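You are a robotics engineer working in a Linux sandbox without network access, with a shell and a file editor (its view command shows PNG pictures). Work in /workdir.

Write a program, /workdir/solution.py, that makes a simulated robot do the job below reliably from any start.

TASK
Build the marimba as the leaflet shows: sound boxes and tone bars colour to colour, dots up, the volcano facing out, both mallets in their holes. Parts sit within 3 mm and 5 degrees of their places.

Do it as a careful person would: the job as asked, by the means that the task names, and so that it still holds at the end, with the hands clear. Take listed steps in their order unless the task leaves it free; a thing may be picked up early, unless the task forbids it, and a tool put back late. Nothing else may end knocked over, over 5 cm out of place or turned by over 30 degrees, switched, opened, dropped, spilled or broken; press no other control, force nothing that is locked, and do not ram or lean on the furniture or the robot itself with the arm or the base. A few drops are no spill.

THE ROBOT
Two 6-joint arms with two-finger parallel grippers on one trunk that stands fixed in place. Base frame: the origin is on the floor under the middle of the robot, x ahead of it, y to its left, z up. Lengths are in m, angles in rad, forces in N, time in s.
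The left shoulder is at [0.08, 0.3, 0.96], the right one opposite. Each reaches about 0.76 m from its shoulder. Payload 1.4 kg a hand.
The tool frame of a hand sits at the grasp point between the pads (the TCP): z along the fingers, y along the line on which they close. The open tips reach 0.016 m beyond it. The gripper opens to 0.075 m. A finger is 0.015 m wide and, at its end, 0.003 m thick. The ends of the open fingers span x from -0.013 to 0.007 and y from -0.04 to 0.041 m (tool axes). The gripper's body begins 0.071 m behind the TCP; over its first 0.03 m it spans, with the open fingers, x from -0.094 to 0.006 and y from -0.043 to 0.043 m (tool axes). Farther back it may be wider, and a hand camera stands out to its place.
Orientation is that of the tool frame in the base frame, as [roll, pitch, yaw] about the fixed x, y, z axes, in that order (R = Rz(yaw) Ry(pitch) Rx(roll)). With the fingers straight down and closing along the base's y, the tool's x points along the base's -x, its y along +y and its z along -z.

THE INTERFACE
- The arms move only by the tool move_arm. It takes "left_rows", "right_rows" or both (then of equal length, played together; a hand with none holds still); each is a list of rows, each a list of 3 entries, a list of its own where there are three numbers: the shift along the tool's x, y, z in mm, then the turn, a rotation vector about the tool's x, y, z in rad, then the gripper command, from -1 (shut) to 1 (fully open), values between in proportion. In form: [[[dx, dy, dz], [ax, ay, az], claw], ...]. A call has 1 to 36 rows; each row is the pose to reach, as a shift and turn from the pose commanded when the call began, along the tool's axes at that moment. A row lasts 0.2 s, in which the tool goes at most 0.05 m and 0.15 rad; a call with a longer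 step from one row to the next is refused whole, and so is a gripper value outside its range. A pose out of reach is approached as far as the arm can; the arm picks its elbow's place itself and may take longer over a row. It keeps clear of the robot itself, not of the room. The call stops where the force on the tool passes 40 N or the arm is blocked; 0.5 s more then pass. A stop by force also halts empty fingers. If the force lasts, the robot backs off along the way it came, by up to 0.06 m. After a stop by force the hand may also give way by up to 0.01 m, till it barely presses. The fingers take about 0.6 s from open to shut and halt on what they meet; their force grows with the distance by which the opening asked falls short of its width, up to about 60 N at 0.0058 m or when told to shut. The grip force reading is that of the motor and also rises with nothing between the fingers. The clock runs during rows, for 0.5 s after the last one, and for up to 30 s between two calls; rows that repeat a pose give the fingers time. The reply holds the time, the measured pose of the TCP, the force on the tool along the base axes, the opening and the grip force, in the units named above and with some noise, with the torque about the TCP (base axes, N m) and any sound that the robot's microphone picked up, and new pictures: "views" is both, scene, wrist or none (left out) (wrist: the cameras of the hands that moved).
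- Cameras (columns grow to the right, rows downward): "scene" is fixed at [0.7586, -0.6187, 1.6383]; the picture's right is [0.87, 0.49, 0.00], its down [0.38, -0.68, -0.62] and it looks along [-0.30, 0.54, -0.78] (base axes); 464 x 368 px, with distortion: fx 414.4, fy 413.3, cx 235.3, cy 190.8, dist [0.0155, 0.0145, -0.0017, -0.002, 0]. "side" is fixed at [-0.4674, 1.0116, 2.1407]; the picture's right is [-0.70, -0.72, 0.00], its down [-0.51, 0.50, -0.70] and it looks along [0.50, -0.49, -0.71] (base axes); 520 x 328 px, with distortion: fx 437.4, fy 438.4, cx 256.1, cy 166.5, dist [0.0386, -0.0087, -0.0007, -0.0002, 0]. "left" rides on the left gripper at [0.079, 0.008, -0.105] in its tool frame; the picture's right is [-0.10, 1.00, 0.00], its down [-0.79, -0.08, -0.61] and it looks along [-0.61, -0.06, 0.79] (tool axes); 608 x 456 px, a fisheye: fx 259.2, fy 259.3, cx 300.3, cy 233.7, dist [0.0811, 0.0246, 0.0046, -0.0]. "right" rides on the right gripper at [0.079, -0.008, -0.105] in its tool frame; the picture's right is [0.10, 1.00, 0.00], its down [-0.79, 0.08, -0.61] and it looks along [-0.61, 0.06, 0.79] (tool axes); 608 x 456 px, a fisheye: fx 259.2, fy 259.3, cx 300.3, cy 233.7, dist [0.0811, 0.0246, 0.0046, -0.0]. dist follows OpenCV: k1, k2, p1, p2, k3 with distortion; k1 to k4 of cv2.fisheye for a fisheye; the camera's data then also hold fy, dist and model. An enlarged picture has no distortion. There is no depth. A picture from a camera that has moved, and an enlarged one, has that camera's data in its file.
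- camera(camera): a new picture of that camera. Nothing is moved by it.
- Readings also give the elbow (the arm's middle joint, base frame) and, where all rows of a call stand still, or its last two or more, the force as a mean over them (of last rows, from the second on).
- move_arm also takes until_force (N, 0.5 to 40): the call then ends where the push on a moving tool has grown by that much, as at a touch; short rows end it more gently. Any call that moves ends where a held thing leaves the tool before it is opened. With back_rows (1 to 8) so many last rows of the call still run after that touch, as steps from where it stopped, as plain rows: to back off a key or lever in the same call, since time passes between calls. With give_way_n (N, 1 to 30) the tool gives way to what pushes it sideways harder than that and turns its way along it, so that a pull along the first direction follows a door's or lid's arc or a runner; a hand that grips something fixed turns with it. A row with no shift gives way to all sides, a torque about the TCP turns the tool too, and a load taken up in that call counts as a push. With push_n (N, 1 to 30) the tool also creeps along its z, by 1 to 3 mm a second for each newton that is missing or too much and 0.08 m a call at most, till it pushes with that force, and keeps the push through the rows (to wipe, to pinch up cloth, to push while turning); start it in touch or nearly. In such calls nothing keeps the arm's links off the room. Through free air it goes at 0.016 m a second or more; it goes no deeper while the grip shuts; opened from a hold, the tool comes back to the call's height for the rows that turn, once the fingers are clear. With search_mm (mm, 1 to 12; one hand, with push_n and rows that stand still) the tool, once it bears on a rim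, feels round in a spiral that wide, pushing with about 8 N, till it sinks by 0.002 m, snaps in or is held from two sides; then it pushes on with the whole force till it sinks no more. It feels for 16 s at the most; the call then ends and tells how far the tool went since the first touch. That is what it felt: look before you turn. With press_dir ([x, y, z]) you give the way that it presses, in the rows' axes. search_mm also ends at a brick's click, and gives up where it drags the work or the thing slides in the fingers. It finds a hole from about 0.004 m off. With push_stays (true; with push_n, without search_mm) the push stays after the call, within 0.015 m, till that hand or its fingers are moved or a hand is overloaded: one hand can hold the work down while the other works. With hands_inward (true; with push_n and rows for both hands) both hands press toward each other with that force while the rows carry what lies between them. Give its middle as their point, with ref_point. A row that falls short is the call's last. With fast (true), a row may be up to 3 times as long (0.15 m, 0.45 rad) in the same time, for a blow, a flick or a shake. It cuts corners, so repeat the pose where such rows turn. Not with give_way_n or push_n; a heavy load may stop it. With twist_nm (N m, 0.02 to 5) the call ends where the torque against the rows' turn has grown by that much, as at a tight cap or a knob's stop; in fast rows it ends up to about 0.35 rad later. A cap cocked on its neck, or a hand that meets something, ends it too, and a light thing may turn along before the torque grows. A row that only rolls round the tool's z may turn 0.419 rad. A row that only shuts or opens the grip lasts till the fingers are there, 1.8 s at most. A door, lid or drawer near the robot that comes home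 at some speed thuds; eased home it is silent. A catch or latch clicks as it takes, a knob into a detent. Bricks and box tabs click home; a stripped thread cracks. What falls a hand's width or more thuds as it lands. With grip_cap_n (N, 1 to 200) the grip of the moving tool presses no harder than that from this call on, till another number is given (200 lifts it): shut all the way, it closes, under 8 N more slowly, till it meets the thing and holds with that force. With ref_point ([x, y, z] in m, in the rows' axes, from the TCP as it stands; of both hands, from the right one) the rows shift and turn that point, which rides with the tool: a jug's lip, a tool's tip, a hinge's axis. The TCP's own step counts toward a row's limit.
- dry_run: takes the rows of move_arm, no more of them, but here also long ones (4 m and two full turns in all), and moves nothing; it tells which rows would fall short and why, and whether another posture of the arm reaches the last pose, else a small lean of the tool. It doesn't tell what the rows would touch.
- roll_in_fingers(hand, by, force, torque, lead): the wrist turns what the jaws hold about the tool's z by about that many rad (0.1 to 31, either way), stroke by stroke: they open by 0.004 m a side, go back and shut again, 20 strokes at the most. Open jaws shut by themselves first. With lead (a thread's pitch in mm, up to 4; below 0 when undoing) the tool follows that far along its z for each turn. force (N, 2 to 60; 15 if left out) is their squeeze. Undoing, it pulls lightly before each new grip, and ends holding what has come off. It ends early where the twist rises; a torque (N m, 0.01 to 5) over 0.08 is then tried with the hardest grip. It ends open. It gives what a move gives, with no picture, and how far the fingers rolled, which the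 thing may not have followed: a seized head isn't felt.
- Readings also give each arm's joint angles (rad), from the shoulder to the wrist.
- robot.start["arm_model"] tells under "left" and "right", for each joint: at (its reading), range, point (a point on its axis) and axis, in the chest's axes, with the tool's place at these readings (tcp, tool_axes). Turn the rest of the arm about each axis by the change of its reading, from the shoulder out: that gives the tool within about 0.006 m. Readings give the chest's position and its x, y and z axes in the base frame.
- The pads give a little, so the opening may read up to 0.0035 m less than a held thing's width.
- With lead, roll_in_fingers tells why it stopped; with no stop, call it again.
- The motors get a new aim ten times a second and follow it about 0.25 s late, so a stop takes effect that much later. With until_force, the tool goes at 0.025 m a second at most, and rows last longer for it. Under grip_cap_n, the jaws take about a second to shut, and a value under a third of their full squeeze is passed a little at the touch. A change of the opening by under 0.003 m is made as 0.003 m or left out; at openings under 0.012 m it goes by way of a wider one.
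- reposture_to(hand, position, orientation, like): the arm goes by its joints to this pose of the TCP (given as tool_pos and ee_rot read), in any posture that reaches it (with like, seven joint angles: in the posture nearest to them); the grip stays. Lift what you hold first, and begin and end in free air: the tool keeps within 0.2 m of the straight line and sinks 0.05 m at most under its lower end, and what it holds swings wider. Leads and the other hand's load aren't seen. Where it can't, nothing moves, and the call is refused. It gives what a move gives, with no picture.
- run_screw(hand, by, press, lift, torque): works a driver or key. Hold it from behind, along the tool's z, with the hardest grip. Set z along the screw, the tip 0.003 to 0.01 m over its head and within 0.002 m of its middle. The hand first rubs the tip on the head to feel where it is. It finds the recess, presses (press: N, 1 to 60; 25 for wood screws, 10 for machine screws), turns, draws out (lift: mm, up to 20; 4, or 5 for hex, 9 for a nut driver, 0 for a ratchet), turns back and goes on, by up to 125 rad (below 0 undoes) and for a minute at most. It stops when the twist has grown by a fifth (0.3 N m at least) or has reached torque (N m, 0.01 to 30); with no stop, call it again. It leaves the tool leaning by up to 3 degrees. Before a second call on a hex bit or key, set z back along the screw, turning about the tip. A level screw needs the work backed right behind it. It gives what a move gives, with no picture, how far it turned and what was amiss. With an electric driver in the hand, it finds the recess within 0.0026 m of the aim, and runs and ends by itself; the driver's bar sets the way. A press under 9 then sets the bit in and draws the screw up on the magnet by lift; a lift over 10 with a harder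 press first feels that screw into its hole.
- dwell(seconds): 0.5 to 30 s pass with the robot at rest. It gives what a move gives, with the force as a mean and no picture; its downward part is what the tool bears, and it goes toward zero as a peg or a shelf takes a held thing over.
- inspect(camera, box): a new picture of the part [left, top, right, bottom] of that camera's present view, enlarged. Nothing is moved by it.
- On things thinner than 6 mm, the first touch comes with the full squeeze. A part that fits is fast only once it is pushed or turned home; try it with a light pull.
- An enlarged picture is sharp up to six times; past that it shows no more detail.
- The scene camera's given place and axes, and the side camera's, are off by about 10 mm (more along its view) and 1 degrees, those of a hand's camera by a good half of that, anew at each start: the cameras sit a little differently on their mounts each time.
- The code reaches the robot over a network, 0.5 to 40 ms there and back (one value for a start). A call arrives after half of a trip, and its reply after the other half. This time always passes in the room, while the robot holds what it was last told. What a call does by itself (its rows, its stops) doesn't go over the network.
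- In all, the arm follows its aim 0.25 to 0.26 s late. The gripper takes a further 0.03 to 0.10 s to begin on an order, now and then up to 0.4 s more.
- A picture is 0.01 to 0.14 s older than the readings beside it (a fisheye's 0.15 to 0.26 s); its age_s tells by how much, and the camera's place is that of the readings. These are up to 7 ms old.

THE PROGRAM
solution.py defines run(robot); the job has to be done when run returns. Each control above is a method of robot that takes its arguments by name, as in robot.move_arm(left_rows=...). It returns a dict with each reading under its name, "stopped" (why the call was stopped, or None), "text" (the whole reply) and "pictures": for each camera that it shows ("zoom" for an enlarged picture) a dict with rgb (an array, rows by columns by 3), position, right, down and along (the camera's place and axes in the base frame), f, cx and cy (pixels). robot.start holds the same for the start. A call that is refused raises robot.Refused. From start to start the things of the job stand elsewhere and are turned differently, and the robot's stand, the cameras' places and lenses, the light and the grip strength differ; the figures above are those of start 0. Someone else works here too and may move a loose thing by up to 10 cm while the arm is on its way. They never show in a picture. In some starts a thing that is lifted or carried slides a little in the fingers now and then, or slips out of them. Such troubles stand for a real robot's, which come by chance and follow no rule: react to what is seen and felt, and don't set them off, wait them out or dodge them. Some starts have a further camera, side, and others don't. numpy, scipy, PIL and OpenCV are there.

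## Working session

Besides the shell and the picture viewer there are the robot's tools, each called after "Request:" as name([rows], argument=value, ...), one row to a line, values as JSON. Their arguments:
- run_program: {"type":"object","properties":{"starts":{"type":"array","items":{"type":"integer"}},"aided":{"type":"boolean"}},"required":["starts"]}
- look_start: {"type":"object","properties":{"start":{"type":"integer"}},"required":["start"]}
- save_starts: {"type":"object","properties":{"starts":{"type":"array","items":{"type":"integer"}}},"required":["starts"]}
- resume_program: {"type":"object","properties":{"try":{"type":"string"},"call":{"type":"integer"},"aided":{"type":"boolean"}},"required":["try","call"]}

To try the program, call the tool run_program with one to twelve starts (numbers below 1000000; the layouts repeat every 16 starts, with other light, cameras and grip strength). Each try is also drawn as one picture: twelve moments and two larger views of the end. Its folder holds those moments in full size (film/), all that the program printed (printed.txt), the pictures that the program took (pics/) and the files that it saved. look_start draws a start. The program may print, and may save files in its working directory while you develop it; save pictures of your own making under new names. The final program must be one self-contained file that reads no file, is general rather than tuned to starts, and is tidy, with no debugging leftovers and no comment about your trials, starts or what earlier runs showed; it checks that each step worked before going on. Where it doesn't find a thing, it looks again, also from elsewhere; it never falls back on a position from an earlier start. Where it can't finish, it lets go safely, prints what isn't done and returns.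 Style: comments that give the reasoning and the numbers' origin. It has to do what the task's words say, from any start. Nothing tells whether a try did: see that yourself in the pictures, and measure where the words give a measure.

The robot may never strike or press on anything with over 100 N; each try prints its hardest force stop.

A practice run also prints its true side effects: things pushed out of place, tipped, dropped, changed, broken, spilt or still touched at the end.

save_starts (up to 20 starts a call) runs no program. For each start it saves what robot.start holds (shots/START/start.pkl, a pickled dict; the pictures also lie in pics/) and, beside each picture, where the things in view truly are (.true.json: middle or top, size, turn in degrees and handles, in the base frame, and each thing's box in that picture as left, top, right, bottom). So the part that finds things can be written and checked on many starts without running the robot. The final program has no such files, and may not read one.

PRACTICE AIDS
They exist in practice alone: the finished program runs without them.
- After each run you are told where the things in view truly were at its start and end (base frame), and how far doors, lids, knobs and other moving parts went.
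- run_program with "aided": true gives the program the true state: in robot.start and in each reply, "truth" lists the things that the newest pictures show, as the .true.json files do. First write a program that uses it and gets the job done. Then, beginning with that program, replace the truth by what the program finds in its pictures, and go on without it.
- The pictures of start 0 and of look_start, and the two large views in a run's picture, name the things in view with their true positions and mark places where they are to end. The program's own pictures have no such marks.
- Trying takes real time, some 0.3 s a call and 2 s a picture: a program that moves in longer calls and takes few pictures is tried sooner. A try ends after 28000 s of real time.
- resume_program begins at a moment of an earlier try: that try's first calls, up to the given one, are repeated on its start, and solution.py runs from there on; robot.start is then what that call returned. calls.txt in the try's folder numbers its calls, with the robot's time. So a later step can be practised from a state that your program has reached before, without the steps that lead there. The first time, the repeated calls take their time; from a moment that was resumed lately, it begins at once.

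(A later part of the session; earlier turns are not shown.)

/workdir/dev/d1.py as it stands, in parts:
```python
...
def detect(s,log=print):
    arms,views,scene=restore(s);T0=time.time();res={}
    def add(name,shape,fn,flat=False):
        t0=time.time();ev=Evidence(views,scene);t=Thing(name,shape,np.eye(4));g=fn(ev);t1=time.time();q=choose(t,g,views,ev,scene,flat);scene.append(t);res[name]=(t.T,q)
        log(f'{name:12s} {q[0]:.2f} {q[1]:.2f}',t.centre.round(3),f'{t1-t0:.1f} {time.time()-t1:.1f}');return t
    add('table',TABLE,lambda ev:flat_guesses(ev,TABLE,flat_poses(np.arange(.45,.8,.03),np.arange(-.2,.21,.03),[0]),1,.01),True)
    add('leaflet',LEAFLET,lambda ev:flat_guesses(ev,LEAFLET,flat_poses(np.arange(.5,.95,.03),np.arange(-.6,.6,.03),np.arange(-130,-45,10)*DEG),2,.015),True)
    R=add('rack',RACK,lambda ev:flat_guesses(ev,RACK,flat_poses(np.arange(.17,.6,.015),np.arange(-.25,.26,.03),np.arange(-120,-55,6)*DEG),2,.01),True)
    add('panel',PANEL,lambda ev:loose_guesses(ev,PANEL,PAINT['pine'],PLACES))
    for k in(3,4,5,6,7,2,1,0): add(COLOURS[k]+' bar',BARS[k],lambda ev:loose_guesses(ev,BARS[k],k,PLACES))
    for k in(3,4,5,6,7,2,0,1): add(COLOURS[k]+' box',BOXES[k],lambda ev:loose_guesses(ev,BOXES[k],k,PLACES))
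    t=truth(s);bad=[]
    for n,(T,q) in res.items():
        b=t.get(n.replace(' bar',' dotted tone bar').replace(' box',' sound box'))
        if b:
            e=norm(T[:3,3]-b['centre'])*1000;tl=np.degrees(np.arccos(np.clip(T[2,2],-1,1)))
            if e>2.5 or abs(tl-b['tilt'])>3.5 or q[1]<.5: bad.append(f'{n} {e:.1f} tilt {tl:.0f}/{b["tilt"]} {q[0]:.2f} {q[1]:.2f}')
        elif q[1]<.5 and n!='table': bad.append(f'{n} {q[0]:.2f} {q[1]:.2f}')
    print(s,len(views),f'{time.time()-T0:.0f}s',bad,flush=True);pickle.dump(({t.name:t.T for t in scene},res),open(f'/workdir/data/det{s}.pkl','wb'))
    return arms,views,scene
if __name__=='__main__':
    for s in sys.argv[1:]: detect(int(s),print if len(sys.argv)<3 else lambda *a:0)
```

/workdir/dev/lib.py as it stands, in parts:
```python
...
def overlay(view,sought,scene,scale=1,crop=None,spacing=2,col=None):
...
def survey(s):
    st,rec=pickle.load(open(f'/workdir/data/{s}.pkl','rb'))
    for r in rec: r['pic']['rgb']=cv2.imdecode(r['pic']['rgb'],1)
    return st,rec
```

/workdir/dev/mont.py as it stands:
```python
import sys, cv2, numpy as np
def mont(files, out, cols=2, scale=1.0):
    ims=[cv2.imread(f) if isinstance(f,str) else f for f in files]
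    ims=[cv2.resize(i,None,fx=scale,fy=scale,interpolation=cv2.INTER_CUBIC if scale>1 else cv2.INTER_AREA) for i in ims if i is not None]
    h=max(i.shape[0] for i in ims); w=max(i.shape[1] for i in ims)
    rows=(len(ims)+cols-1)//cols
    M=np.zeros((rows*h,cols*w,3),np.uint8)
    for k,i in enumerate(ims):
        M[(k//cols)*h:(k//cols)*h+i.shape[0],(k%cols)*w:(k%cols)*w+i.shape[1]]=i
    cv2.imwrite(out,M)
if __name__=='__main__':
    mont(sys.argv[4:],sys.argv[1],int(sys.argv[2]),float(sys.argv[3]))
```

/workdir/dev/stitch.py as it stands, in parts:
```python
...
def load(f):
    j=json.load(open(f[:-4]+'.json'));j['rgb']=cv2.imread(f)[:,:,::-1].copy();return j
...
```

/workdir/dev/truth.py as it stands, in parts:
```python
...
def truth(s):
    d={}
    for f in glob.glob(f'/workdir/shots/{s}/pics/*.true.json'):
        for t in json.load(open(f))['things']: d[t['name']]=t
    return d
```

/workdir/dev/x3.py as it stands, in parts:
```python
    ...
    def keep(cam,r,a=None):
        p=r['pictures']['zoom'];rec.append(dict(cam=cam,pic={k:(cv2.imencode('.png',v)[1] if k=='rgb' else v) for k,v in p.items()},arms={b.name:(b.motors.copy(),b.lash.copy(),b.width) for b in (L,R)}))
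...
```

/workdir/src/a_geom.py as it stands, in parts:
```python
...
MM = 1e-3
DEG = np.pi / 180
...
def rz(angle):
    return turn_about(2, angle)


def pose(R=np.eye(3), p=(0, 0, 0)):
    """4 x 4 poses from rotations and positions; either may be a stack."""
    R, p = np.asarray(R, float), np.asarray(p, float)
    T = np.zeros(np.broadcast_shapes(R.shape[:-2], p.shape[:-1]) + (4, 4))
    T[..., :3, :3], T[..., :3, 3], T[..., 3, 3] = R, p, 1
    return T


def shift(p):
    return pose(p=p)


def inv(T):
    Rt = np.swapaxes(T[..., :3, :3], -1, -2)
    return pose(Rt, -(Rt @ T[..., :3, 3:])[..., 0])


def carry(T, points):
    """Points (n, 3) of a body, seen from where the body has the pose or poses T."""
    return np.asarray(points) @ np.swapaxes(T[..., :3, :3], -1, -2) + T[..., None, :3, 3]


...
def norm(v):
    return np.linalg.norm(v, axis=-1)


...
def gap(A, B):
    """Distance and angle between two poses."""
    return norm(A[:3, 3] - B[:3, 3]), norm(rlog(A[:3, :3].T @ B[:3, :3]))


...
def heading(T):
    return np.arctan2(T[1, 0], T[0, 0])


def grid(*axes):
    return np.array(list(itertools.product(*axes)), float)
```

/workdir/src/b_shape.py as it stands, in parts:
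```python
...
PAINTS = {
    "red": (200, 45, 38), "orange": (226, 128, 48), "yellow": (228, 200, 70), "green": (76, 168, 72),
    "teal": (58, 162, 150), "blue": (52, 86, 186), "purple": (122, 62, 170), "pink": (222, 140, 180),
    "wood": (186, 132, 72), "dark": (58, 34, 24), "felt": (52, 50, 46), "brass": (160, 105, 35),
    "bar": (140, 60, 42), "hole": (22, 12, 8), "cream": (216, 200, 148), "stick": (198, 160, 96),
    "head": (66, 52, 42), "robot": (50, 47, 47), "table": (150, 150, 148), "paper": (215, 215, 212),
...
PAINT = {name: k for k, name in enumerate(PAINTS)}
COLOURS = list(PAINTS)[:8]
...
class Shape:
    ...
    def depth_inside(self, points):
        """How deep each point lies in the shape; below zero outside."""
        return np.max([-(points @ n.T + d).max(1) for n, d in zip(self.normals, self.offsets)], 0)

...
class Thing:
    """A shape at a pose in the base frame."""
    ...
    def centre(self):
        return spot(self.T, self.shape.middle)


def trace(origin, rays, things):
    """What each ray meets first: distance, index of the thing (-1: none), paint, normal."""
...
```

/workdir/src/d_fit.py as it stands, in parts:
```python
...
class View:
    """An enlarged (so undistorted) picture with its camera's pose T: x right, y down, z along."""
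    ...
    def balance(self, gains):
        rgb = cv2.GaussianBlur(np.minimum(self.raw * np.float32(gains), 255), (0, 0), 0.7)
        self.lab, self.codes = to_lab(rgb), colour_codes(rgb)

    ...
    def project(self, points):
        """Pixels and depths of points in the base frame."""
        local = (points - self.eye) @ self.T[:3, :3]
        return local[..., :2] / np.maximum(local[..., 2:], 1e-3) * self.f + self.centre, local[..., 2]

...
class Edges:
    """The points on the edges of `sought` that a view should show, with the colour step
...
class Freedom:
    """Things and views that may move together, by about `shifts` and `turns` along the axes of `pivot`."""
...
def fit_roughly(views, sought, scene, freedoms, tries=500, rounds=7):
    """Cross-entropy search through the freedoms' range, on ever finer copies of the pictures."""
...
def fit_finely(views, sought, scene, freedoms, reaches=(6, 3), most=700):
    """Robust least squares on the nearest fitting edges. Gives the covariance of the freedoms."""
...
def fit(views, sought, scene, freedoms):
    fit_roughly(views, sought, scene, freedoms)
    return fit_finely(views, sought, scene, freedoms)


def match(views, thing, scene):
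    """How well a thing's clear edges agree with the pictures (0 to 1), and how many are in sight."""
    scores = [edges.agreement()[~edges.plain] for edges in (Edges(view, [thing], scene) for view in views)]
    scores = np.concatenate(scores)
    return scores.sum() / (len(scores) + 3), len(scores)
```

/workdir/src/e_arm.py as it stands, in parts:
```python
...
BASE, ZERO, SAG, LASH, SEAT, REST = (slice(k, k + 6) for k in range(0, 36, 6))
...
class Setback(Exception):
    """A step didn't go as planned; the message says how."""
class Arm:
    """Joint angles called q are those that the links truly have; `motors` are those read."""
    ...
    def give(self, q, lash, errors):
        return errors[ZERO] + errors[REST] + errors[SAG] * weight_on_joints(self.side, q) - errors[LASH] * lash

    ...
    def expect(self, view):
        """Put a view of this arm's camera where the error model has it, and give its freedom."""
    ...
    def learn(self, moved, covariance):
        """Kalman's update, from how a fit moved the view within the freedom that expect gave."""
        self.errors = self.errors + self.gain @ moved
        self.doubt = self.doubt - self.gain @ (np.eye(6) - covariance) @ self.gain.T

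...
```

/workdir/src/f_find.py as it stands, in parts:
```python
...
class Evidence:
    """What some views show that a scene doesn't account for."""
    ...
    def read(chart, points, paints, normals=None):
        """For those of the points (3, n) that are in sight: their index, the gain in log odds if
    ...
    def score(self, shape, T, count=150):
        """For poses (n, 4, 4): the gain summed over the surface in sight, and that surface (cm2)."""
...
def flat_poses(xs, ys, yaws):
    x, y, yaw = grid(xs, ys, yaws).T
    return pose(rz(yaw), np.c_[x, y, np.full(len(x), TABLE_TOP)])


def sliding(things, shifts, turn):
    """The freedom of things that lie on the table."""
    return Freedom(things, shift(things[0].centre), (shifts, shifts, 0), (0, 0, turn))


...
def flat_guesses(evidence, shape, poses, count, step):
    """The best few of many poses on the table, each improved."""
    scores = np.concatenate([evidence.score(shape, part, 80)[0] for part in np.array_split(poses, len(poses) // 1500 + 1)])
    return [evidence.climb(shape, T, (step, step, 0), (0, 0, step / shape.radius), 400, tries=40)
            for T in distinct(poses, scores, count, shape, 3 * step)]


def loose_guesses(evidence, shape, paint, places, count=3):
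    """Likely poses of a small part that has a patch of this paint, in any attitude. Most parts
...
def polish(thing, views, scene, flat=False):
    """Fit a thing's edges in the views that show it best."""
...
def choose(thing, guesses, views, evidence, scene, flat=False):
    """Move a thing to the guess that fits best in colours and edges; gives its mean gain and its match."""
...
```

View /workdir/start0/pics/000_scene.png

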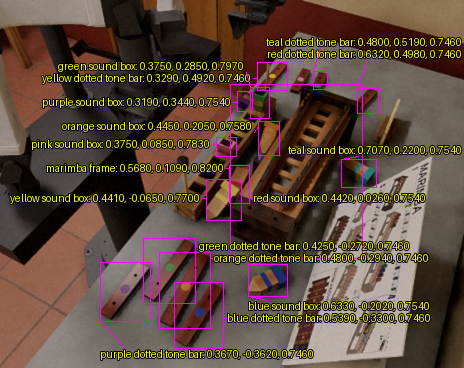

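```bash
cd /workdir/dev && export OMP_NUM_THREADS=1 && cat truth.py && python - <<'E'
from lib import *
for s in range(16):
    t=truth(s);F=t['marimba frame']
    print(s,'F',np.round(F['centre'][:2],2),F['yaw'])
    print('   ',' '.join(f"{n.split()[0][:3]}{'B' if 'box' in n else 'b'}({b['centre'][0]:.2f},{b['centre'][1]:.2f},{(b['centre'][2]-.74)*1000:.0f};{b['yaw']},{b['tilt']})" for n,b in t.items() if 'frame' not in n))
E
ls /workdir/v | head -80
```

```text
import json,glob
def truth(s):
    d={}
    for f in glob.glob(f'/workdir/shots/{s}/pics/*.true.json'):
        for t in json.load(open(f))['things']: d[t['name']]=t
    return d
0 F [0.57 0.11] -90.0
    redB(0.44,0.03,14;-82.0,89) redb(0.63,0.50,6;-11.0,0) oraB(0.45,0.20,18;-176.0,89) orab(0.48,-0.29,6;5.0,0) yelB(0.44,-0.07,30;-86.0,62) yelb(0.33,0.49,6;-3.0,0) greB(0.38,0.28,57;-90.0,0) greb(0.42,-0.27,6;-1.0,0) teaB(0.71,0.22,14;-13.0,89) teab(0.48,0.52,6;7.0,0) bluB(0.63,-0.20,14;55.0,89) blub(0.54,-0.33,6;178.0,0) purB(0.32,0.34,14;-98.0,88) purb(0.37,-0.36,6;0.0,0) pinB(0.38,0.09,43;-90.0,0)
1 F [ 0.47 -0.04] -90.0
    redB(0.36,-0.10,28;-67.0,69) redb(0.46,0.32,6;-178.0,0) oraB(0.28,0.04,64;-90.0,0) orab(0.39,-0.40,6;9.0,0) yelB(0.34,-0.28,14;74.0,89) yelb(0.25,0.36,6;0.0,0) greB(0.21,0.16,18;0.0,93) greb(0.30,-0.44,6;170.0,0) teaB(0.38,0.30,14;-121.0,89) teab(0.66,0.08,6;156.0,0) bluB(0.63,-0.08,14;173.0,89) blub(0.53,-0.41,6;-114.0,0) purB(0.22,-0.04,39;-116.0,0) purb(0.23,-0.47,6;4.0,0) pinB(0.34,-0.04,14;42.0,88)
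2 F [0.58 0.01] 160.0
    redB(0.28,-0.12,68;-90.0,0) redb(0.52,0.21,6;-90.0,0) oraB(0.21,-0.17,14;89.0,89) orab(0.44,-0.26,6;-75.0,0) yelB(0.28,-0.21,61;-90.0,0) yelb(0.25,0.37,6;11.0,0) greB(0.28,0.14,57;-90.0,0) greb(0.41,-0.46,6;6.0,0) teaB(0.28,-0.01,54;-90.0,0) teab(0.48,0.41,6;167.0,0) bluB(0.28,-0.17,50;-90.0,0) blub(0.53,-0.49,6;168.0,0) purB(0.28,0.09,47;-90.0,0) purb(0.29,-0.36,6;154.0,0) pinB(0.28,-0.07,43;-90.0,0)
3 F [0.52 0.1 ] -90.0
    redB(0.27,0.24,14;-94.0,89) redb(0.69,0.31,6;-1.0,0) oraB(0.27,0.14,57;24.0,0) orab(0.44,-0.27,6;6.0,0) yelB(0.27,-0.09,18;-10.0,88) yelb(0.28,0.51,6;-1.0,0) greB(0.39,0.31,14;70.0,89) greb(0.37,-0.23,6;-7.0,0) teaB(0.26,0.07,14;87.0,89) teab(0.46,0.48,6;-9.0,0) bluB(0.39,-0.00,14;60.0,89) blub(0.58,-0.35,6;-48.0,0) purB(0.39,0.13,14;-96.0,88) purb(0.28,-0.23,6;-2.0,0) pinB(0.34,0.39,18;47.0,72)
4 F [0.57 0.06] -90.0
    redB(0.61,-0.23,14;-154.0,89) redb(0.56,0.44,6;-5.0,0) oraB(0.31,0.30,14;-122.0,89) orab(0.49,-0.36,6;8.0,0) yelB(0.31,-0.11,14;104.0,89) yelb(0.35,0.46,6;1.0,0) greB(0.80,0.25,14;-139.0,89) greb(0.42,-0.33,6;-5.0,0) teaB(0.31,0.14,14;-105.0,89) teab(0.49,0.42,6;-3.0,0) bluB(0.30,0.01,14;76.0,89) blub(0.62,-0.33,6;-80.0,0) purB(0.44,0.04,14;-87.0,88) purb(0.35,-0.35,6;-173.0,0) pinB(0.38,0.04,43;-90.0,0)
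5 F [0.49 0.07] -91.0
    redB(0.28,-0.01,68;-90.0,0) redb(0.46,0.44,6;4.0,0) oraB(0.36,0.10,33;-154.0,64) orab(0.43,-0.32,6;7.0,0) yelB(0.19,-0.02,28;83.0,61) yelb(0.26,0.45,6;-4.0,0) greB(0.28,0.23,57;-90.0,0) greb(0.34,-0.40,6;-26.0,0) teaB(0.20,0.06,14;-96.0,89) teab(0.39,0.45,6;-3.0,0) bluB(0.33,-0.22,14;50.0,89) blub(0.54,-0.32,6;-164.0,0) purB(0.34,0.15,14;83.0,88) purb(0.23,-0.27,6;-10.0,0) pinB(0.21,0.23,14;-124.0,88)
6 F [ 0.52 -0.04] -90.0
    redB(0.33,-0.12,68;-90.0,0) redb(0.53,0.36,6;21.0,0) oraB(0.33,0.04,64;-90.0,0) orab(0.42,-0.40,6;3.0,0) yelB(0.40,-0.19,14;-96.0,89) yelb(0.31,0.38,6;0.0,0) greB(0.33,0.14,57;-90.0,0) greb(0.36,-0.42,6;-3.0,0) teaB(0.68,-0.11,14;149.0,89) teab(0.43,0.36,6;6.0,0) bluB(0.39,0.03,14;-85.0,89) blub(0.57,-0.51,6;-161.0,0) purB(0.25,0.14,14;-101.0,88) purb(0.29,-0.38,6;-9.0,0) pinB(0.33,-0.07,43;-90.0,0)
7 F [0.42 0.01] -90.0
    redB(0.34,-0.26,14;-48.0,89) redb(0.41,0.37,6;-1.0,0) oraB(0.22,0.07,64;-90.0,0) orab(0.39,-0.48,6;29.0,0) yelB(0.30,-0.10,28;-76.0,62) yelb(0.26,0.41,6;1.0,0) greB(0.29,0.24,14;-90.0,89) greb(0.29,-0.34,6;14.0,0) teaB(0.29,-0.01,14;-59.0,89) teab(0.67,0.11,6;-4.0,0) bluB(0.22,-0.13,50;-90.0,0) blub(0.48,-0.30,6;-125.0,0) purB(0.33,0.33,14;-38.0,88) purb(0.20,-0.36,6;14.0,0) pinB(0.22,-0.03,43;-90.0,0)
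8 F [0.47 0.06] -90.0
    redB(0.22,-0.23,14;-29.0,89) redb(0.44,0.44,6;8.0,0) oraB(0.34,0.29,14;-90.0,89) orab(0.38,-0.33,6;5.0,0) yelB(0.28,-0.12,61;-90.0,0) yelb(0.21,0.32,6;1.0,0) greB(0.35,0.17,14;-96.0,89) greb(0.32,-0.31,6;0.0,0) teaB(0.28,0.09,54;-90.0,0) teab(0.31,0.50,6;67.0,0) bluB(0.34,-0.18,14;-109.0,89) blub(0.53,-0.35,6;-46.0,0) purB(0.64,0.15,14;-81.0,88) purb(0.26,-0.37,6;-172.0,0) pinB(0.28,0.04,43;-90.0,0)
9 F [ 0.52 -0.04] -90.0
    redB(0.40,-0.20,14;82.0,89) redb(0.49,0.32,6;0.0,0) oraB(0.24,-0.03,14;-86.0,89) orab(0.43,-0.39,6;-4.0,0) yelB(0.54,-0.49,14;-95.0,89) yelb(0.29,0.33,6;-5.0,0) greB(0.26,-0.18,14;88.0,89) greb(0.36,-0.38,6;3.0,0) teaB(0.41,0.01,14;135.0,89) teab(0.43,0.35,6;-3.0,0) bluB(0.64,-0.13,14;-61.0,89) blub(0.57,-0.34,6;-51.0,0) purB(0.27,0.19,14;100.0,88) purb(0.30,-0.38,6;-3.0,0) pinB(0.39,0.16,14;82.0,88)
10 F [0.54 0.01] -90.0
    redB(0.38,0.19,33;173.0,74) redb(0.54,0.41,6;1.0,0) oraB(0.33,0.09,64;-90.0,0) orab(0.46,-0.34,6;159.0,0) yelB(0.40,-0.03,14;77.0,89) yelb(0.29,0.41,6;1.0,0) greB(0.39,0.29,14;-61.0,89) greb(0.37,-0.34,6;4.0,0) teaB(0.25,0.05,14;87.0,89) teab(0.48,0.36,6;176.0,0) bluB(0.25,-0.14,14;-107.0,89) blub(0.60,-0.32,6;171.0,0) purB(0.27,0.22,14;-91.0,88) purb(0.30,-0.41,6;162.0,0) pinB(0.39,-0.10,27;17.0,50)
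11 F [0.59 0.04] -93.0
    redB(0.31,0.11,14;-91.0,89) redb(0.57,0.43,6;19.0,0) oraB(0.45,0.16,33;179.0,62) orab(0.56,-0.44,6;-37.0,0) yelB(0.35,-0.21,14;6.0,89) yelb(0.37,0.49,6;-3.0,0) greB(0.45,0.23,14;75.0,89) greb(0.44,-0.32,6;-10.0,0) teaB(0.43,-0.17,14;-75.0,89) teab(0.49,0.43,6;3.0,0) bluB(0.45,-0.06,24;74.0,60) blub(0.61,-0.28,6;129.0,0) purB(0.38,0.18,47;-90.0,0) purb(0.35,-0.38,6;-159.0,0) pinB(0.44,0.02,14;-98.0,88)
12 F [ 0.52 -0.04] -90.0
    redB(0.27,-0.13,14;106.0,89) redb(0.48,0.32,6;175.0,0) oraB(0.68,0.11,14;22.0,89) orab(0.43,-0.39,6;-1.0,0) yelB(0.57,-0.34,14;-53.0,89) yelb(0.29,0.30,6;6.0,0) greB(0.27,0.12,14;-104.0,89) greb(0.36,-0.40,6;-5.0,0) teaB(0.26,-0.28,14;-85.0,89) teab(0.42,0.39,6;179.0,0) bluB(0.51,-0.36,14;152.0,89) blub(0.59,-0.50,6;-168.0,0) purB(0.38,0.21,14;-31.0,88) purb(0.29,-0.44,6;11.0,0) pinB(0.34,-0.07,43;-93.0,0)
13 F [0.62 0.01] -90.0
    redB(0.42,-0.07,68;-90.0,0) redb(0.62,0.38,6;-4.0,0) oraB(0.36,-0.05,18;7.0,89) orab(0.54,-0.41,6;0.0,0) yelB(0.42,-0.17,61;-90.0,0) yelb(0.40,0.41,6;-178.0,0) greB(0.54,0.30,14;-127.0,89) greb(0.47,-0.39,6;8.0,0) teaB(0.48,-0.23,18;168.0,88) teab(0.56,0.46,6;-172.0,0) bluB(0.49,0.00,14;90.0,89) blub(0.66,-0.46,6;-162.0,0) purB(0.78,0.09,14;-89.0,88) purb(0.39,-0.35,6;170.0,0) pinB(0.50,-0.10,14;-51.0,88)
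14 F [0.47 0.01] -90.0
    redB(0.28,-0.07,68;-90.0,0) redb(0.45,0.39,6;177.0,0) oraB(0.22,0.18,19;-4.0,89) orab(0.38,-0.41,6;-7.0,0) yelB(0.34,0.08,28;103.0,62) yelb(0.32,0.46,6;-8.0,0) greB(0.34,-0.09,14;-91.0,89) greb(0.32,-0.38,6;3.0,0) teaB(0.21,0.04,14;-99.0,89) teab(0.38,0.38,6;-1.0,0) bluB(0.28,-0.12,50;-90.0,0) blub(0.52,-0.33,6;19.0,0) purB(0.34,0.23,25;-11.0,55) purb(0.24,-0.38,6;-154.0,0) pinB(0.34,0.03,14;-69.0,88)
15 F [0.47 0.06] -90.0
    redB(0.28,-0.01,68;-90.0,0) redb(0.48,0.46,6;24.0,0) oraB(0.34,0.29,14;84.0,89) orab(0.52,-0.41,6;-72.0,0) yelB(0.35,-0.24,14;-70.0,89) yelb(0.32,0.47,6;-179.0,0) greB(0.21,0.13,14;88.0,89) greb(0.29,-0.32,6;4.0,0) teaB(0.34,-0.02,14;66.0,89) teab(0.37,0.46,6;0.0,0) bluB(0.20,-0.17,14;-79.0,89) blub(0.54,-0.29,6;-89.0,0) purB(0.28,0.33,14;139.0,88) purb(0.22,-0.30,6;-172.0,0) pinB(0.22,0.06,35;-83.0,0)
a.png
arm.pkl
b.png
m13_0.json
m13_0.png
m13_1.json
m13_1.png
m5_0.json
m5_0.png
m5_1.json
m5_1.png
m8_0.json
m8_0.png
m8_1.json
m8_1.png
m9_0.json
m9_0.png
m9_1.json
m9_1.png
p.pkl
```

```bash
cd /workdir && cat > src/g_world.py <<'E'
# ======================================================================================
# The world as the program knows it
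# ======================================================================================

BAR_NAMES, BOX_NAMES = [f"{colour} bar" for colour in COLOURS], [f"{colour} box" for colour in COLOURS]
MALLET_NAMES = ["first mallet", "second mallet"]
# Each loose part with the paint that gives it away. The plainest colours come first, since a part
# that is found no longer misleads the search for the others.
PARTS = {"panel": (PANEL, "pine")}
for names, shapes in ((BOX_NAMES, BOXES), (BAR_NAMES, BARS)):
    PARTS.update({names[k]: (shapes[k], COLOURS[k]) for k in (3, 4, 5, 6, 7, 2, 0, 1)})
PARTS.update({name: (MALLET, "head") for name in MALLET_NAMES})

# Joint angles, the same for either arm: out of the way at the side, and a round of outlooks that
# keep the hand above everything and between them show the arm's half of the table from all sides.
HOME = np.array([-0.9, -0.1, 1.6, 1.4, 1.57, 0])
OUTLOOKS = np.array([[-0.05, 0.04, 1.73, 1.22, 1.99, -0.78], [-0.21, 0.33, 1.3, 1.11, 1.53, -1.38],
                     [0.06, 0.38, 1.2, 1.22, 1.34, -1.66], [0.42, 0.62, 1.1, 0.91, 1.89, -1.96],
                     [0.72, 0.49, 1.23, 1.44, 2.0, -1.96], [0.88, 0.2, 1.57, 1.3, 1.79, -1.96],
                     [0.08, -0.22, 1.97, 0.93, 1.31, -0.48], [0.32, -0.16, 1.86, 1.04, 1.19, 1.1],
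                     [-0.54, -0.18, 2.07, 1.44, 0.95, 0.67]])
PAST_FINGERS = [110, 45, 490, 300]      # the part of a hand camera's picture that the hand leaves free
WORK_AREA = np.array([[0.13, -0.68], [0.95, 0.68]])
GOOD_MATCH = 0.5                        # right poses reach 0.6 to 0.9, wrong ones stay under 0.4


def table_gains(views):
    """Gains for a camera's red, green and blue that make the bare table mid grey."""
    colours = []
    for view in views:
        pixels = grid(*(np.arange(4, side - 4, 8) for side in view.size))
        rays = view.rays(pixels)
        x, y, _ = (view.eye + rays * ((TABLE_TOP - view.eye[2]) / np.minimum(rays[:, 2:], -1e-3))).T
        bare = (x > 0.3) & (x < 0.85) & (np.abs(y) < 0.6) & (trace(view.eye, rays, view.riders + view.others)[1] < 0)
        colours.append(view.raw[tuple(pixels[bare].astype(int).T[::-1])])
    colours = np.vstack(colours).astype(float)
    colours = colours[(colours.min(1) > 0.62 * colours.max(1)) & (colours[:, 1] > 60)]
    shadow, paper = np.percentile(colours[:, 1], (30, 75))
    return PAINTS["table"] / np.median(colours[(colours[:, 1] >= shadow) & (colours[:, 1] <= paper)], 0)


def places_within(low, high):
    """Points at which a coloured patch of a part may be: on the table, in the rack or on the frame."""
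    low, high = np.maximum(low, WORK_AREA[0]), np.minimum(high, WORK_AREA[1])
    heights = TABLE_TOP + MM * np.array([12, 27, 45, 65, 85, 105, 125, 145, 165, 185])
    return grid(np.arange(low[0], high[0], 0.009), np.arange(low[1], high[1], 0.009), heights)


class World:
    """The frame's first found pose defines the base frame; the arms' error models take up the rest."""

    def __init__(self, robot):
        self.robot = robot
        self.arms = {name: Arm(robot, name) for name in ("left", "right")}
        self.things = {"trunk": Thing("trunk", TRUNK, np.eye(4))}
        self.gains = {}

    def __getitem__(self, name):
        return self.things[name]

    @property
    def scene(self):
        return list(self.things.values())

    # ---- pictures

    def picture(self, camera, box):
        reply = self.robot.inspect(camera=camera, box=[int(side) for side in box])
        postures = {name: (arm.motors, arm.lash, arm.width) for name, arm in self.arms.items()}
        return self.put_arms(View(reply["pictures"]["zoom"], camera, postures, self.gains.get(camera, 1)))

    def put_arms(self, view):
        """Tell a view where the robot's links were when it was taken."""
        view.riders, view.others = [], []
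        for name, (motors, lash, width) in view.postures.items():
            arm = self.arms[name]
            links = arm.links(motors + arm.give(motors, lash, arm.errors), width)
            if name == view.camera:
                view.T, view.riders = links[2].T @ arm.lens, links[:3]
            else:
                view.others += links
        return view

    def freedom_of(self, view):
        basis = self.arms[view.camera].expect(view)
        freedom = Freedom([self.put_arms(view)], view.T)
        freedom.basis = basis
        return freedom

    def tiles(self, camera):
        """The work area as a fixed camera sees it, in pictures about half a metre wide."""
        whole = View(self.robot.start["pictures"][camera])
        corners = whole.project(grid((0.17, 0.87), (-0.6, 0.6), (TABLE_TOP, TABLE_TOP + 0.06)))[0]
        low, high = np.maximum(corners.min(0), 0), np.minimum(corners.max(0), whole.size)
        counts = np.maximum(np.round((high - low) * norm(whole.eye - [0.5, 0, TABLE_TOP]) / (0.5 * whole.f)), 1)
        step = (high - low) / counts
        return [self.picture(camera, np.r_[np.maximum(low + k * step - 6, 0), np.minimum(low + (k + 1) * step + 6, whole.size)])
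                for k in grid(*map(np.arange, counts))]

    # ---- the first look round

    def take_stock(self, views):
        """Find the frame, calibrate the cameras on it, then find everything else."""
        cameras = {view.camera: [other for other in views if other.camera == view.camera] for view in views}
        for camera, own in cameras.items():
            self.gains[camera] = table_gains(own)
            for view in own:
                view.balance(self.gains[camera])
        self.find_frame(cameras["scene"])
        views = []
        for camera, own in cameras.items():
            views += self.calibrate(self.arms[camera], own) if camera in self.arms else self.register(own)
        for view in views:
            if view.camera not in self.arms:
                self.put_arms(view)
        self["trunk"].T = shift(np.mean([arm.errors[BASE][:3] for arm in self.arms.values()], 0))
        self.find_furniture(views)
        self.find_parts(PARTS, views, places_within(*WORK_AREA))
        return views

    def find_frame(self, views):
        frame, eyes, results = Thing("frame", FRAME, None), [view.T for view in views], []
        evidence = Evidence(views, self.scene + [Thing("table", TABLE, shift((0.55, 0, TABLE_TOP)))])
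        poses = flat_poses(np.arange(0.3, 0.8, 0.025), np.arange(-0.35, 0.36, 0.025), np.arange(0, 360, 9) * DEG)
        for guess in flat_guesses(evidence, FRAME, poses, 4, 0.015):
            for frame.T in (guess, guess @ shift(FRAME.middle) @ pose(rz(np.pi)) @ shift(-FRAME.middle)):
                freedoms = [sliding([frame], 0.012, 0.05), Freedom(views, views[0].T, 0.006, 0.004)]
                fit_roughly(views, [frame], [frame], freedoms, 1000, 9)
                fit(views, [frame], [frame], freedoms)
                results.append((match(views, frame, [frame])[0], frame.T))
                for view, eye in zip(views, eyes):
                    view.T = eye
        agreement, frame.T = max(results, key=lambda result: result[0])
        if agreement < 0.3:
            raise Setback("the frame isn't in sight")
        self.things["frame"] = frame

    def register(self, views):
        """Correct a fixed camera's pose (given to about 10 mm and 1 degree) by the frame's edges."""
        frame, freedom = self["frame"], Freedom(views, views[0].T, 0.012, 0.018)
        fit_roughly(views, [frame], self.scene, [freedom], 1500, 10)
        fit(views, [frame], self.scene, [freedom])
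        return views if match(views, frame, self.scene)[0] > GOOD_MATCH + 0.05 else []

    def calibrate(self, arm, views):
        """Learn an arm's errors from its pictures of the frame, those that show the most of it first."""
        frame = self["frame"]
        left = sorted(views, key=lambda view: -(~Edges(view, [frame], self.scene).plain).sum())
        for view in left + left:
            if view in left:
                freedoms = [self.freedom_of(view)]
                if norm(freedoms[0].basis[3:]).max() > 0.012:
                    fit_roughly([view], [frame], self.scene, freedoms, 1500, 10)
                fit([view], [frame], self.scene, freedoms)
                covariance = fit_finely([view], [frame], self.scene, freedoms, (3, 2))
                agreement, count = match([view], frame, self.scene)
                if agreement > GOOD_MATCH and count > 40:
                    arm.learn(freedoms[0].moved, covariance)
                    left.remove(view)
        if len(left) > len(views) - 3:
            raise Setback(f"the {arm.name} hand's camera can't be matched to the frame")
        for view in left:
            self.freedom_of(view)
        return views

    def find_furniture(self, views):
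        facing_robot = np.arange(-135, -44, 7.5) * DEG
        for name, shape, step, poses in (
                ("table", TABLE, 0.01, flat_poses(np.arange(0.42, 0.8, 0.02), [self["frame"].centre[1]], [0])),
                ("leaflet", LEAFLET, 0.015, flat_poses(np.arange(0.5, 0.95, 0.03), np.arange(-0.6, 0.6, 0.03), facing_robot)),
                ("rack", RACK, 0.01, flat_poses(np.arange(0.17, 0.6, 0.015), np.arange(-0.3, 0.3, 0.03), facing_robot))):
            evidence, thing = Evidence(views, self.scene), Thing(name, shape, None)
            if shape is TABLE:
                thing.T = poses[evidence.score(shape, poses, 2000)[0].argmax()]
            elif choose(thing, flat_guesses(evidence, shape, poses, 3, step), views, evidence, self.scene, True)[0] < 0:
                continue
            self.things[name] = thing

    def find_parts(self, names, views, places):
        """Seek loose parts, with more guesses each round for those that are still missing."""
        for name in names:
            self.things.pop(name, None)
        if "leaflet" in self.things:
            places = places[LEAFLET.depth_inside(carry(inv(self["leaflet"].T), places)) < -0.02]
        for count in (2, 4, 8):
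            for name in [name for name in names if name not in self.things]:
                shape, paint = PARTS[name]
                evidence, thing = Evidence(views, self.scene), Thing(name, shape, None)
                guesses = self.usual_poses(name) if count == 2 else []
                guesses = guesses or loose_guesses(evidence, shape, PAINT[paint], places, count)
                gain, agreement = choose(thing, guesses, views, evidence, self.scene)
                TRACE(count, name, gain, agreement, thing)
                if gain > 0.2 and agreement > GOOD_MATCH - 0.02 * (count - 4):
                    self.things[name] = thing
                    if name == "panel" and "stand" not in self.things:
                        self.find_stand(views)
        for name in names:
            if name in self.things:
                polish(self[name], views, self.scene)
        return [name for name in names if name not in self.things]

    def usual_poses(self, name):
        """The rack has a hole for a mallet at each end."""
        if name not in MALLET_NAMES or "rack" not in self.things:
            return []
        return [self["rack"].T @ shift(MM * np.array([(-222, 222)[MALLET_NAMES.index(name)], 0, 8]))]

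    def find_stand(self, views):
        panel = self["panel"]
        if panel.T[2, 2] > 0.9:
            self.things["stand"] = Thing("stand", STAND, flat_poses(*panel.T[:2, 3:], [heading(panel.T)])[0])
            TRACE(0, 'stand', 0, polish(self["stand"], views, self.scene, True), self['stand'])
E
cat > dev/d2.py <<'E'
from lib import *
import lib
def world_from(s):
    st,rec=survey(s)
    class Rb: start=st
    w=World(Rb);return w,[w.put_arms(View(r['pic'],r['cam'],r['arms'])) for r in rec]
def report(w,s):
    t=truth(s);f=t['marimba frame'];F=pose(rz(f['yaw']*DEG),(*f['centre'][:2],.74))@shift((-.011,.002,0));G=F@inv(w['frame'].T);bad=[]
    for n,th in w.things.items():
        b=t.get(n.replace(' bar',' dotted tone bar').replace(' box',' sound box'))
        if b:
            T=G@th.T;e=norm(T[:3,3]-b['centre'])*1000;tl=np.degrees(np.arccos(np.clip(T[2,2],-1,1)))
            if e>5 or abs(tl-b['tilt'])>3.5: bad.append(f'{n} {e:.1f} tilt {tl:.0f}/{b["tilt"]}')
    d=gap(F,w['frame'].T)
    return f"gauge {d[0]*1000:.0f}mm {d[1]/DEG:.1f}deg table {w['table'].T[0,3]-w['frame'].T[0,3]:.2f} missing {[n for n in list(PARTS)+['rack','leaflet','stand'] if n not in w.things]} {bad}"
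def dump(w,s): pickle.dump(({n:t.T for n,t in w.things.items()},{n:(a.errors,a.doubt) for n,a in w.arms.items()}),open(f'/workdir/data/w{s}.pkl','wb'))
if __name__=='__main__':
    for s in map(int,sys.argv[1:]):
        t0=time.time()
        def tr(c,n,g,a,t):
            if len(sys.argv)<3 or (a<.6 or g<.8) and c>2: print(f'   {c} {n:13s} {g:.2f} {a:.2f}',t.centre.round(3) if t.T is not None else '',f'{time.time()-t0:.0f}')
        lib.TRACE=tr
        w,v=world_from(s)
        try: v=w.take_stock(v)
        except Setback as e: print(s,e);continue
        print(s,len(v),f'{time.time()-t0:.0f}s',report(w,s),flush=True);dump(w,s)
E
cd dev && export OMP_NUM_THREADS=1 && python d2.py 0
```

```text
0 the frame isn't in sight
```

```bash
cd /workdir/dev && export OMP_NUM_THREADS=1 && cat > t.py <<'E'
from d2 import *
for s in map(int,sys.argv[1:]):
    w,v=world_from(s);views=[x for x in v if x.camera=='scene'];g=table_gains(views)
    for x in views: x.balance(g)
    f=truth(s)['marimba frame'];F=pose(rz(f['yaw']*DEG),(*f['centre'][:2],.74))@shift((-.011,.002,0))
    t0=time.time();ev=Evidence(views, w.scene + [Thing("table", TABLE, shift((0.55, 0, TABLE_TOP)))])
    poses = flat_poses(np.arange(0.3, 0.8, 0.025), np.arange(-0.35, 0.36, 0.025), np.arange(0, 360, 9) * DEG)
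    G=flat_guesses(ev, FRAME, poses, 4, 0.015)
    print(s,len(views),'true',ev.score(FRAME,F[None],400)[:,0],F[:2,3],[(T[:2,3].round(2).tolist(),round(heading(T)/DEG),round(ev.score(FRAME,T[None],400)[0,0])) for T in G],f'{time.time()-t0:.1f}')
    fr=Thing('f',FRAME,F);eyes=[x.T for x in views]
    for T in [F,G[0]]:
        fr.T=T;freedoms = [sliding([fr], 0.012, 0.05), Freedom(views, views[0].T, 0.006, 0.004)]
        fit_roughly(views, [fr], [fr], freedoms, 1000, 9);fit(views, [fr], [fr], freedoms);print('   ',match(views,fr,[fr]),fr.T[:2,3],heading(fr.T)/DEG)
        if T is F: cv2.imwrite('/workdir/v/a.png',np.hstack([cv2.resize(overlay(x,[fr],[fr]),(500,500)) for x in views[:3]]))
        for x,e in zip(views,eyes): x.T=e
E
python t.py 2 5 0
```

```text
2 4 true [971.51 786.28] [0.59 0.  ] [([0.54, 0.05], 160, 1968), ([0.59, 0.03], 162, 2295), ([0.57, 0.05], -20, 1825), ([0.54, 0.04], -11, 1597)] 0.2
    (np.float64(0.8805229548599699), 284) [0.59 0.02] 159.88410915108767
    (np.float64(0.8694572354449573), 284) [0.57 0.03] 159.91731980431015
5 6 true [1110.22  556.67] [0.49 0.08] [([0.36, 0.14], 44, 2707), ([0.34, 0.1], 45, 2318), ([0.41, 0.12], 72, 1767), ([0.41, 0.11], 75, 1729)] 0.3
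    (np.float64(0.8884175663181377), 322) [0.48 0.09] -91.12993007785931
    (np.float64(0.0990875625548201), 527) [0.37 0.15] 41.689569075095925
0 4 true [1399.63  879.23] [0.57 0.12] [([0.48, 0.07], -115, 2229), ([0.5, 0.03], -134, 2238), ([0.34, -0.07], 8, 1762), ([0.45, -0.07], 29, 2117)] 0.4
    (np.float64(0.8974985829736529), 461) [0.56 0.1 ] -89.18197782431602
    (np.float64(0.1654523947863888), 551) [0.49 0.08] -116.42454416930401
```

```bash
cd /workdir/dev && export OMP_NUM_THREADS=1 && cat > t.py <<'E'
from d2 import *
for s in map(int,sys.argv[1:]):
    w,v=world_from(s)
    for c in {x.camera for x in v}:
        own=[x for x in v if x.camera==c];g=table_gains(own)
        for x in own: x.balance(g)
    f=truth(s)['marimba frame'];F=pose(rz(f['yaw']*DEG),(*f['centre'][:2],.74))@shift((-.011,.002,0))
    t0=time.time();ev=Evidence(v, w.scene + [Thing("table", TABLE, shift((0.55, 0, TABLE_TOP)))])
    poses = flat_poses(np.arange(0.3, 0.8, 0.025), np.arange(-0.35, 0.36, 0.025), np.arange(0, 360, 9) * DEG)
    G=flat_guesses(ev, FRAME, poses, 6, 0.015)
    print(s,'true',ev.score(FRAME,F[None],400)[:,0].round(),F[:2,3],[(*T[:2,3].round(2).tolist(),round(heading(T)/DEG),round(ev.score(FRAME,T[None],400)[0,0]/100)) for T in G],f'{time.time()-t0:.1f}')
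E
python t.py 0 1 2 3 4 5 6 7 8 9 10 11 12 13 14 15
```

```text
0 true [14042.  7711.] [0.57 0.12] [(0.55, 0.11, -90, 180), (0.55, 0.12, 90, 181), (0.56, 0.11, -93, 182), (0.56, 0.11, -92, 177), (0.55, 0.12, 91, 181), (0.55, 0.1, -83, 164)] 1.8
1 true [18119.  8819.] [ 0.47 -0.03] [(0.47, -0.03, 86, 173), (0.47, -0.03, -90, 189), (0.46, -0.04, 89, 174), (0.42, -0.02, 71, 113), (0.42, -0.03, 72, 121), (0.47, -0.03, -91, 189)] 2.0
2 true [15155.  8002.] [0.59 0.  ] [(0.58, 0.02, 161, 170), (0.59, 0.02, 161, 170), (0.59, 0.02, 168, 161), (0.59, 0.02, -14, 151), (0.46, 0.05, -14, 89), (0.58, 0.02, 162, 169)] 1.8
3 true [22095.  9698.] [0.52 0.11] [(0.52, 0.12, -91, 227), (0.52, 0.11, 88, 214), (0.52, 0.12, -89, 222), (0.42, 0.07, -36, 109), (0.52, 0.11, 89, 220), (0.51, 0.11, -89, 219)] 2.0
4 true [19152.  8829.] [0.57 0.07] [(0.57, 0.08, -90, 205), (0.57, 0.07, 90, 200), (0.57, 0.07, -89, 204), (0.57, 0.07, 91, 198), (0.57, 0.08, -90, 205), (0.5, 0.09, 53, 75)] 2.0
5 true [17907.  8492.] [0.49 0.08] [(0.49, 0.09, -90, 196), (0.5, 0.09, -88, 192), (0.49, 0.08, 89, 189), (0.5, 0.09, -91, 195), (0.5, 0.09, -90, 197), (0.49, 0.09, -89, 194)] 1.9
6 true [19736.  9068.] [ 0.52 -0.03] [(0.52, -0.03, -88, 211), (0.52, -0.05, 89, 205), (0.52, -0.03, -88, 212), (0.52, -0.03, 91, 195), (0.52, -0.04, 88, 205), (0.52, -0.03, -88, 210)] 1.8
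7 true [19724.  9882.] [0.42 0.02] [(0.42, 0.03, -90, 204), (0.42, 0.02, -89, 202), (0.42, 0.02, 88, 199), (0.42, 0.03, -90, 201), (0.42, 0.02, 88, 198), (0.41, 0.02, -87, 201)] 2.0
8 true [21749.  8991.] [0.47 0.07] [(0.47, 0.07, -91, 219), (0.47, 0.07, -90, 221), (0.47, 0.06, 89, 208), (0.46, 0.07, -80, 197), (0.46, 0.06, 90, 207), (0.46, 0.06, 90, 208)] 1.9
9 true [23248.  8782.] [ 0.52 -0.03] [(0.52, -0.03, -90, 233), (0.51, -0.04, 88, 216), (0.51, -0.04, 89, 213), (0.52, -0.03, -90, 233), (0.51, -0.04, 89, 216), (0.46, -0.03, 66, 125)] 2.1
10 true [17837.  8884.] [0.54 0.02] [(0.53, 0.01, 88, 181), (0.54, 0.01, -91, 185), (0.54, 0.01, -91, 184), (0.53, 0.02, 89, 183), (0.53, 0.02, 89, 182), (0.54, 0.01, -90, 180)] 2.0
11 true [15472.  8186.] [0.6  0.05] [(0.59, 0.04, -90, 183), (0.58, 0.04, 92, 179), (0.58, 0.04, 92, 176), (0.43, 0.04, -2, 52), (0.59, 0.04, -91, 181), (0.59, 0.04, -90, 182)] 2.0
12 true [15542.  9289.] [ 0.52 -0.03] [(0.52, -0.02, -85, 181), (0.52, -0.04, 94, 175), (0.52, -0.05, 93, 177), (0.43, -0.03, 56, 78), (0.5, -0.03, -79, 171), (0.52, -0.05, 93, 176)] 1.9
13 true [14012.  6978.] [0.62 0.02] [(0.61, 0.02, -85, 150), (0.61, 0.0, 93, 143), (0.61, 0.02, -85, 150), (0.61, 0.0, 93, 143), (0.61, 0.02, 93, 143), (0.54, 0.05, 49, 80)] 2.0
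14 true [18616.  9851.] [0.47 0.02] [(0.46, 0.02, 92, 209), (0.45, 0.02, -88, 202), (0.46, 0.02, 91, 209), (0.45, 0.03, -87, 186), (0.41, 0.03, 67, 128), (0.46, 0.01, 92, 209)] 2.0
15 true [14903.  8007.] [0.47 0.07] [(0.47, 0.07, -86, 161), (0.47, 0.07, -87, 156), (0.47, 0.07, 93, 158), (0.47, 0.07, 93, 157), (0.46, 0.07, -83, 148), (0.47, 0.07, -86, 161)] 1.8
```

```bash
cd /workdir && python - <<'E'
p='src/g_world.py';s=open(p).read()
s=s.replace('self.find_frame(cameras["scene"])','self.find_frame(views)')
s=s.replace('''        frame, eyes, results = Thing("frame", FRAME, None), [view.T for view in views], []
        evidence = Evidence(views, self.scene + [Thing("table", TABLE, shift((0.55, 0, TABLE_TOP)))])
''','''        """Colours from all sides place it roughly; its edges in the scene camera tell end from end."""
        evidence = Evidence(views, self.scene + [Thing("table", TABLE, shift((0.55, 0, TABLE_TOP)))])
        views = [view for view in views if view.camera == "scene"]
        frame, eyes, results = Thing("frame", FRAME, None), [view.T for view in views], []
''').replace("flat_guesses(evidence, FRAME, poses, 4, 0.015)","flat_guesses(evidence, FRAME, poses, 3, 0.015)")
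open(p,'w').write(s)
E
cd dev && export OMP_NUM_THREADS=1 && python d2.py 0
```

```text
   2 panel         2.70 0.47 [0.71 0.4  0.79] 11
   2 green box     2.21 0.85 [0.35 0.26 0.8 ] 12
   2 teal box      3.94 0.75 [0.69 0.2  0.75] 12
   2 blue box      4.49 0.89 [ 0.62 -0.22  0.75] 12
   2 purple box    0.93 0.33 [0.34 0.28 0.77] 13
   2 pink box      0.75 0.18 [0.37 0.06 0.81] 14
   2 yellow box    2.67 0.87 [ 0.43 -0.09  0.77] 14
   2 red box       2.47 0.73 [0.43 0.01 0.75] 15
   2 orange box    3.12 0.87 [0.43 0.18 0.76] 16
   2 green bar     1.92 0.92 [ 0.41 -0.29  0.75] 16
   2 teal bar      4.62 0.84 [0.46 0.5  0.75] 17
   2 blue bar      5.02 0.82 [ 0.53 -0.35  0.75] 18
   2 purple bar    -0.93 0.25 [0.3  0.3  0.76] 18
   2 pink bar      -0.45 0.20 [0.35 0.06 0.8 ] 19
   2 yellow bar    -1.14 0.06 [ 0.41 -0.09  0.76] 20
   2 red bar       4.40 0.62 [ 0.47 -0.32  0.74] 21
   2 orange bar    0.53 0.84 [ 0.47 -0.32  0.75] 21
   2 first mallet  1.02 0.78 [0.35 0.31 0.84] 21
   2 second mallet 0.53 0.75 [ 0.36 -0.14  0.85] 21
   4 panel         2.28 0.49 [0.7  0.4  0.79] 22
   4 purple box    1.18 0.77 [0.3  0.32 0.75] 23
   4 pink box      2.47 0.84 [0.36 0.06 0.78] 23
   4 purple bar    1.19 0.79 [ 0.36 -0.39  0.75] 24
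   4 pink bar      2.53 0.37 [ 0.74 -0.25  0.8 ] 25
   4 yellow bar    -0.85 0.33 [0.71 0.39 0.75] 26
   8 panel         2.27 0.42 [0.71 0.4  0.78] 27
   8 pink bar      2.53 0.37 [ 0.74 -0.25  0.8 ] 28
   8 yellow bar    1.83 0.76 [0.31 0.47 0.74] 29
0 28 31s gauge 27mm 0.9deg table 0.25 missing ['pink bar', 'stand'] ['red bar 802.9 tilt 1/0', 'yellow bar 2.5 tilt 5/0']
```

```bash
cd /workdir/dev && export OMP_NUM_THREADS=1 && cat >> d2.py <<'E'
E
python - <<'E'
s=open('/workdir/dev/d2.py').read()
s=s.replace("def dump(w,s): pickle.dump(({n:t.T for n,t in w.things.items()},{n:(a.errors,a.doubt) for n,a in w.arms.items()}),open(f'/workdir/data/w{s}.pkl','wb'))",
'''def dump(w,s,views): pickle.dump(({n:t.T for n,t in w.things.items()},{n:(a.errors,a.doubt) for n,a in w.arms.items()},w.gains,{v.f*1e6+v.raw[::50,::50].sum():v.T for v in views}),open(f'/workdir/data/w{s}.pkl','wb'))
SH=dict(frame=FRAME,rack=RACK,table=TABLE,leaflet=LEAFLET,stand=STAND,trunk=TRUNK,**{n:p[0] for n,p in PARTS.items()})
def restore(s,pics=True):
    T,E,G,V=pickle.load(open(f'/workdir/data/w{s}.pkl','rb'));w,views=world_from(s,pics);w.gains=G;keep=[]
    for n,a in w.arms.items(): a.errors,a.doubt=E[n]
    w.things={n:Thing(n,SH[n],t) for n,t in T.items()}
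    for v in views:
        k=v.f*1e6+v.raw[::50,::50].sum()
        if k in V:
            w.put_arms(v);X=V[k]@inv(v.T);v.T=V[k];v.balance(G[v.camera]);keep.append(v)
            for r in v.riders: r.T=X@r.T
    return w,keep
def crops(w,views,names,n=4,size=300,grow=.03):
    rows=[]
    for name in names:
        t=w[name] if isinstance(name,str) else name;sc=[x for x in w.scene if x is not t]+[t];best=sorted(views,key=lambda v:-len(Edges(v,[t],sc,spacing=12)))[:n];row=[]
        for v in best:
            c,z=v.project(t.centre);h=(t.shape.radius+grow)*v.f/z;k=size/2/h;im=overlay(v,[t],sc,scale=k,spacing=6/k)
            row.append(cv2.getRectSubPix(im,(size,size),tuple(map(float,c*k))))
        rows.append(np.hstack(row))
    return np.vstack(rows)''').replace("dump(w,s)\n","dump(w,s,v)\n").replace("def world_from(s):","def world_from(s,pics=True):").replace("for r in rec]","for r in rec if pics]")
open('/workdir/dev/d2.py','w').write(s)
E
python d2.py 0 0 >/dev/null; cat > t.py <<'E'
from d2 import *
w,v=restore(0)
t=Thing('p',BARS[7],pose(rz(0),[.72,.0,.746]))
cv2.imwrite('/workdir/v/a.png',crops(w,v,['panel',t,'purple bar'],4,330))
E
python t.py
```

```text
(no output)
```

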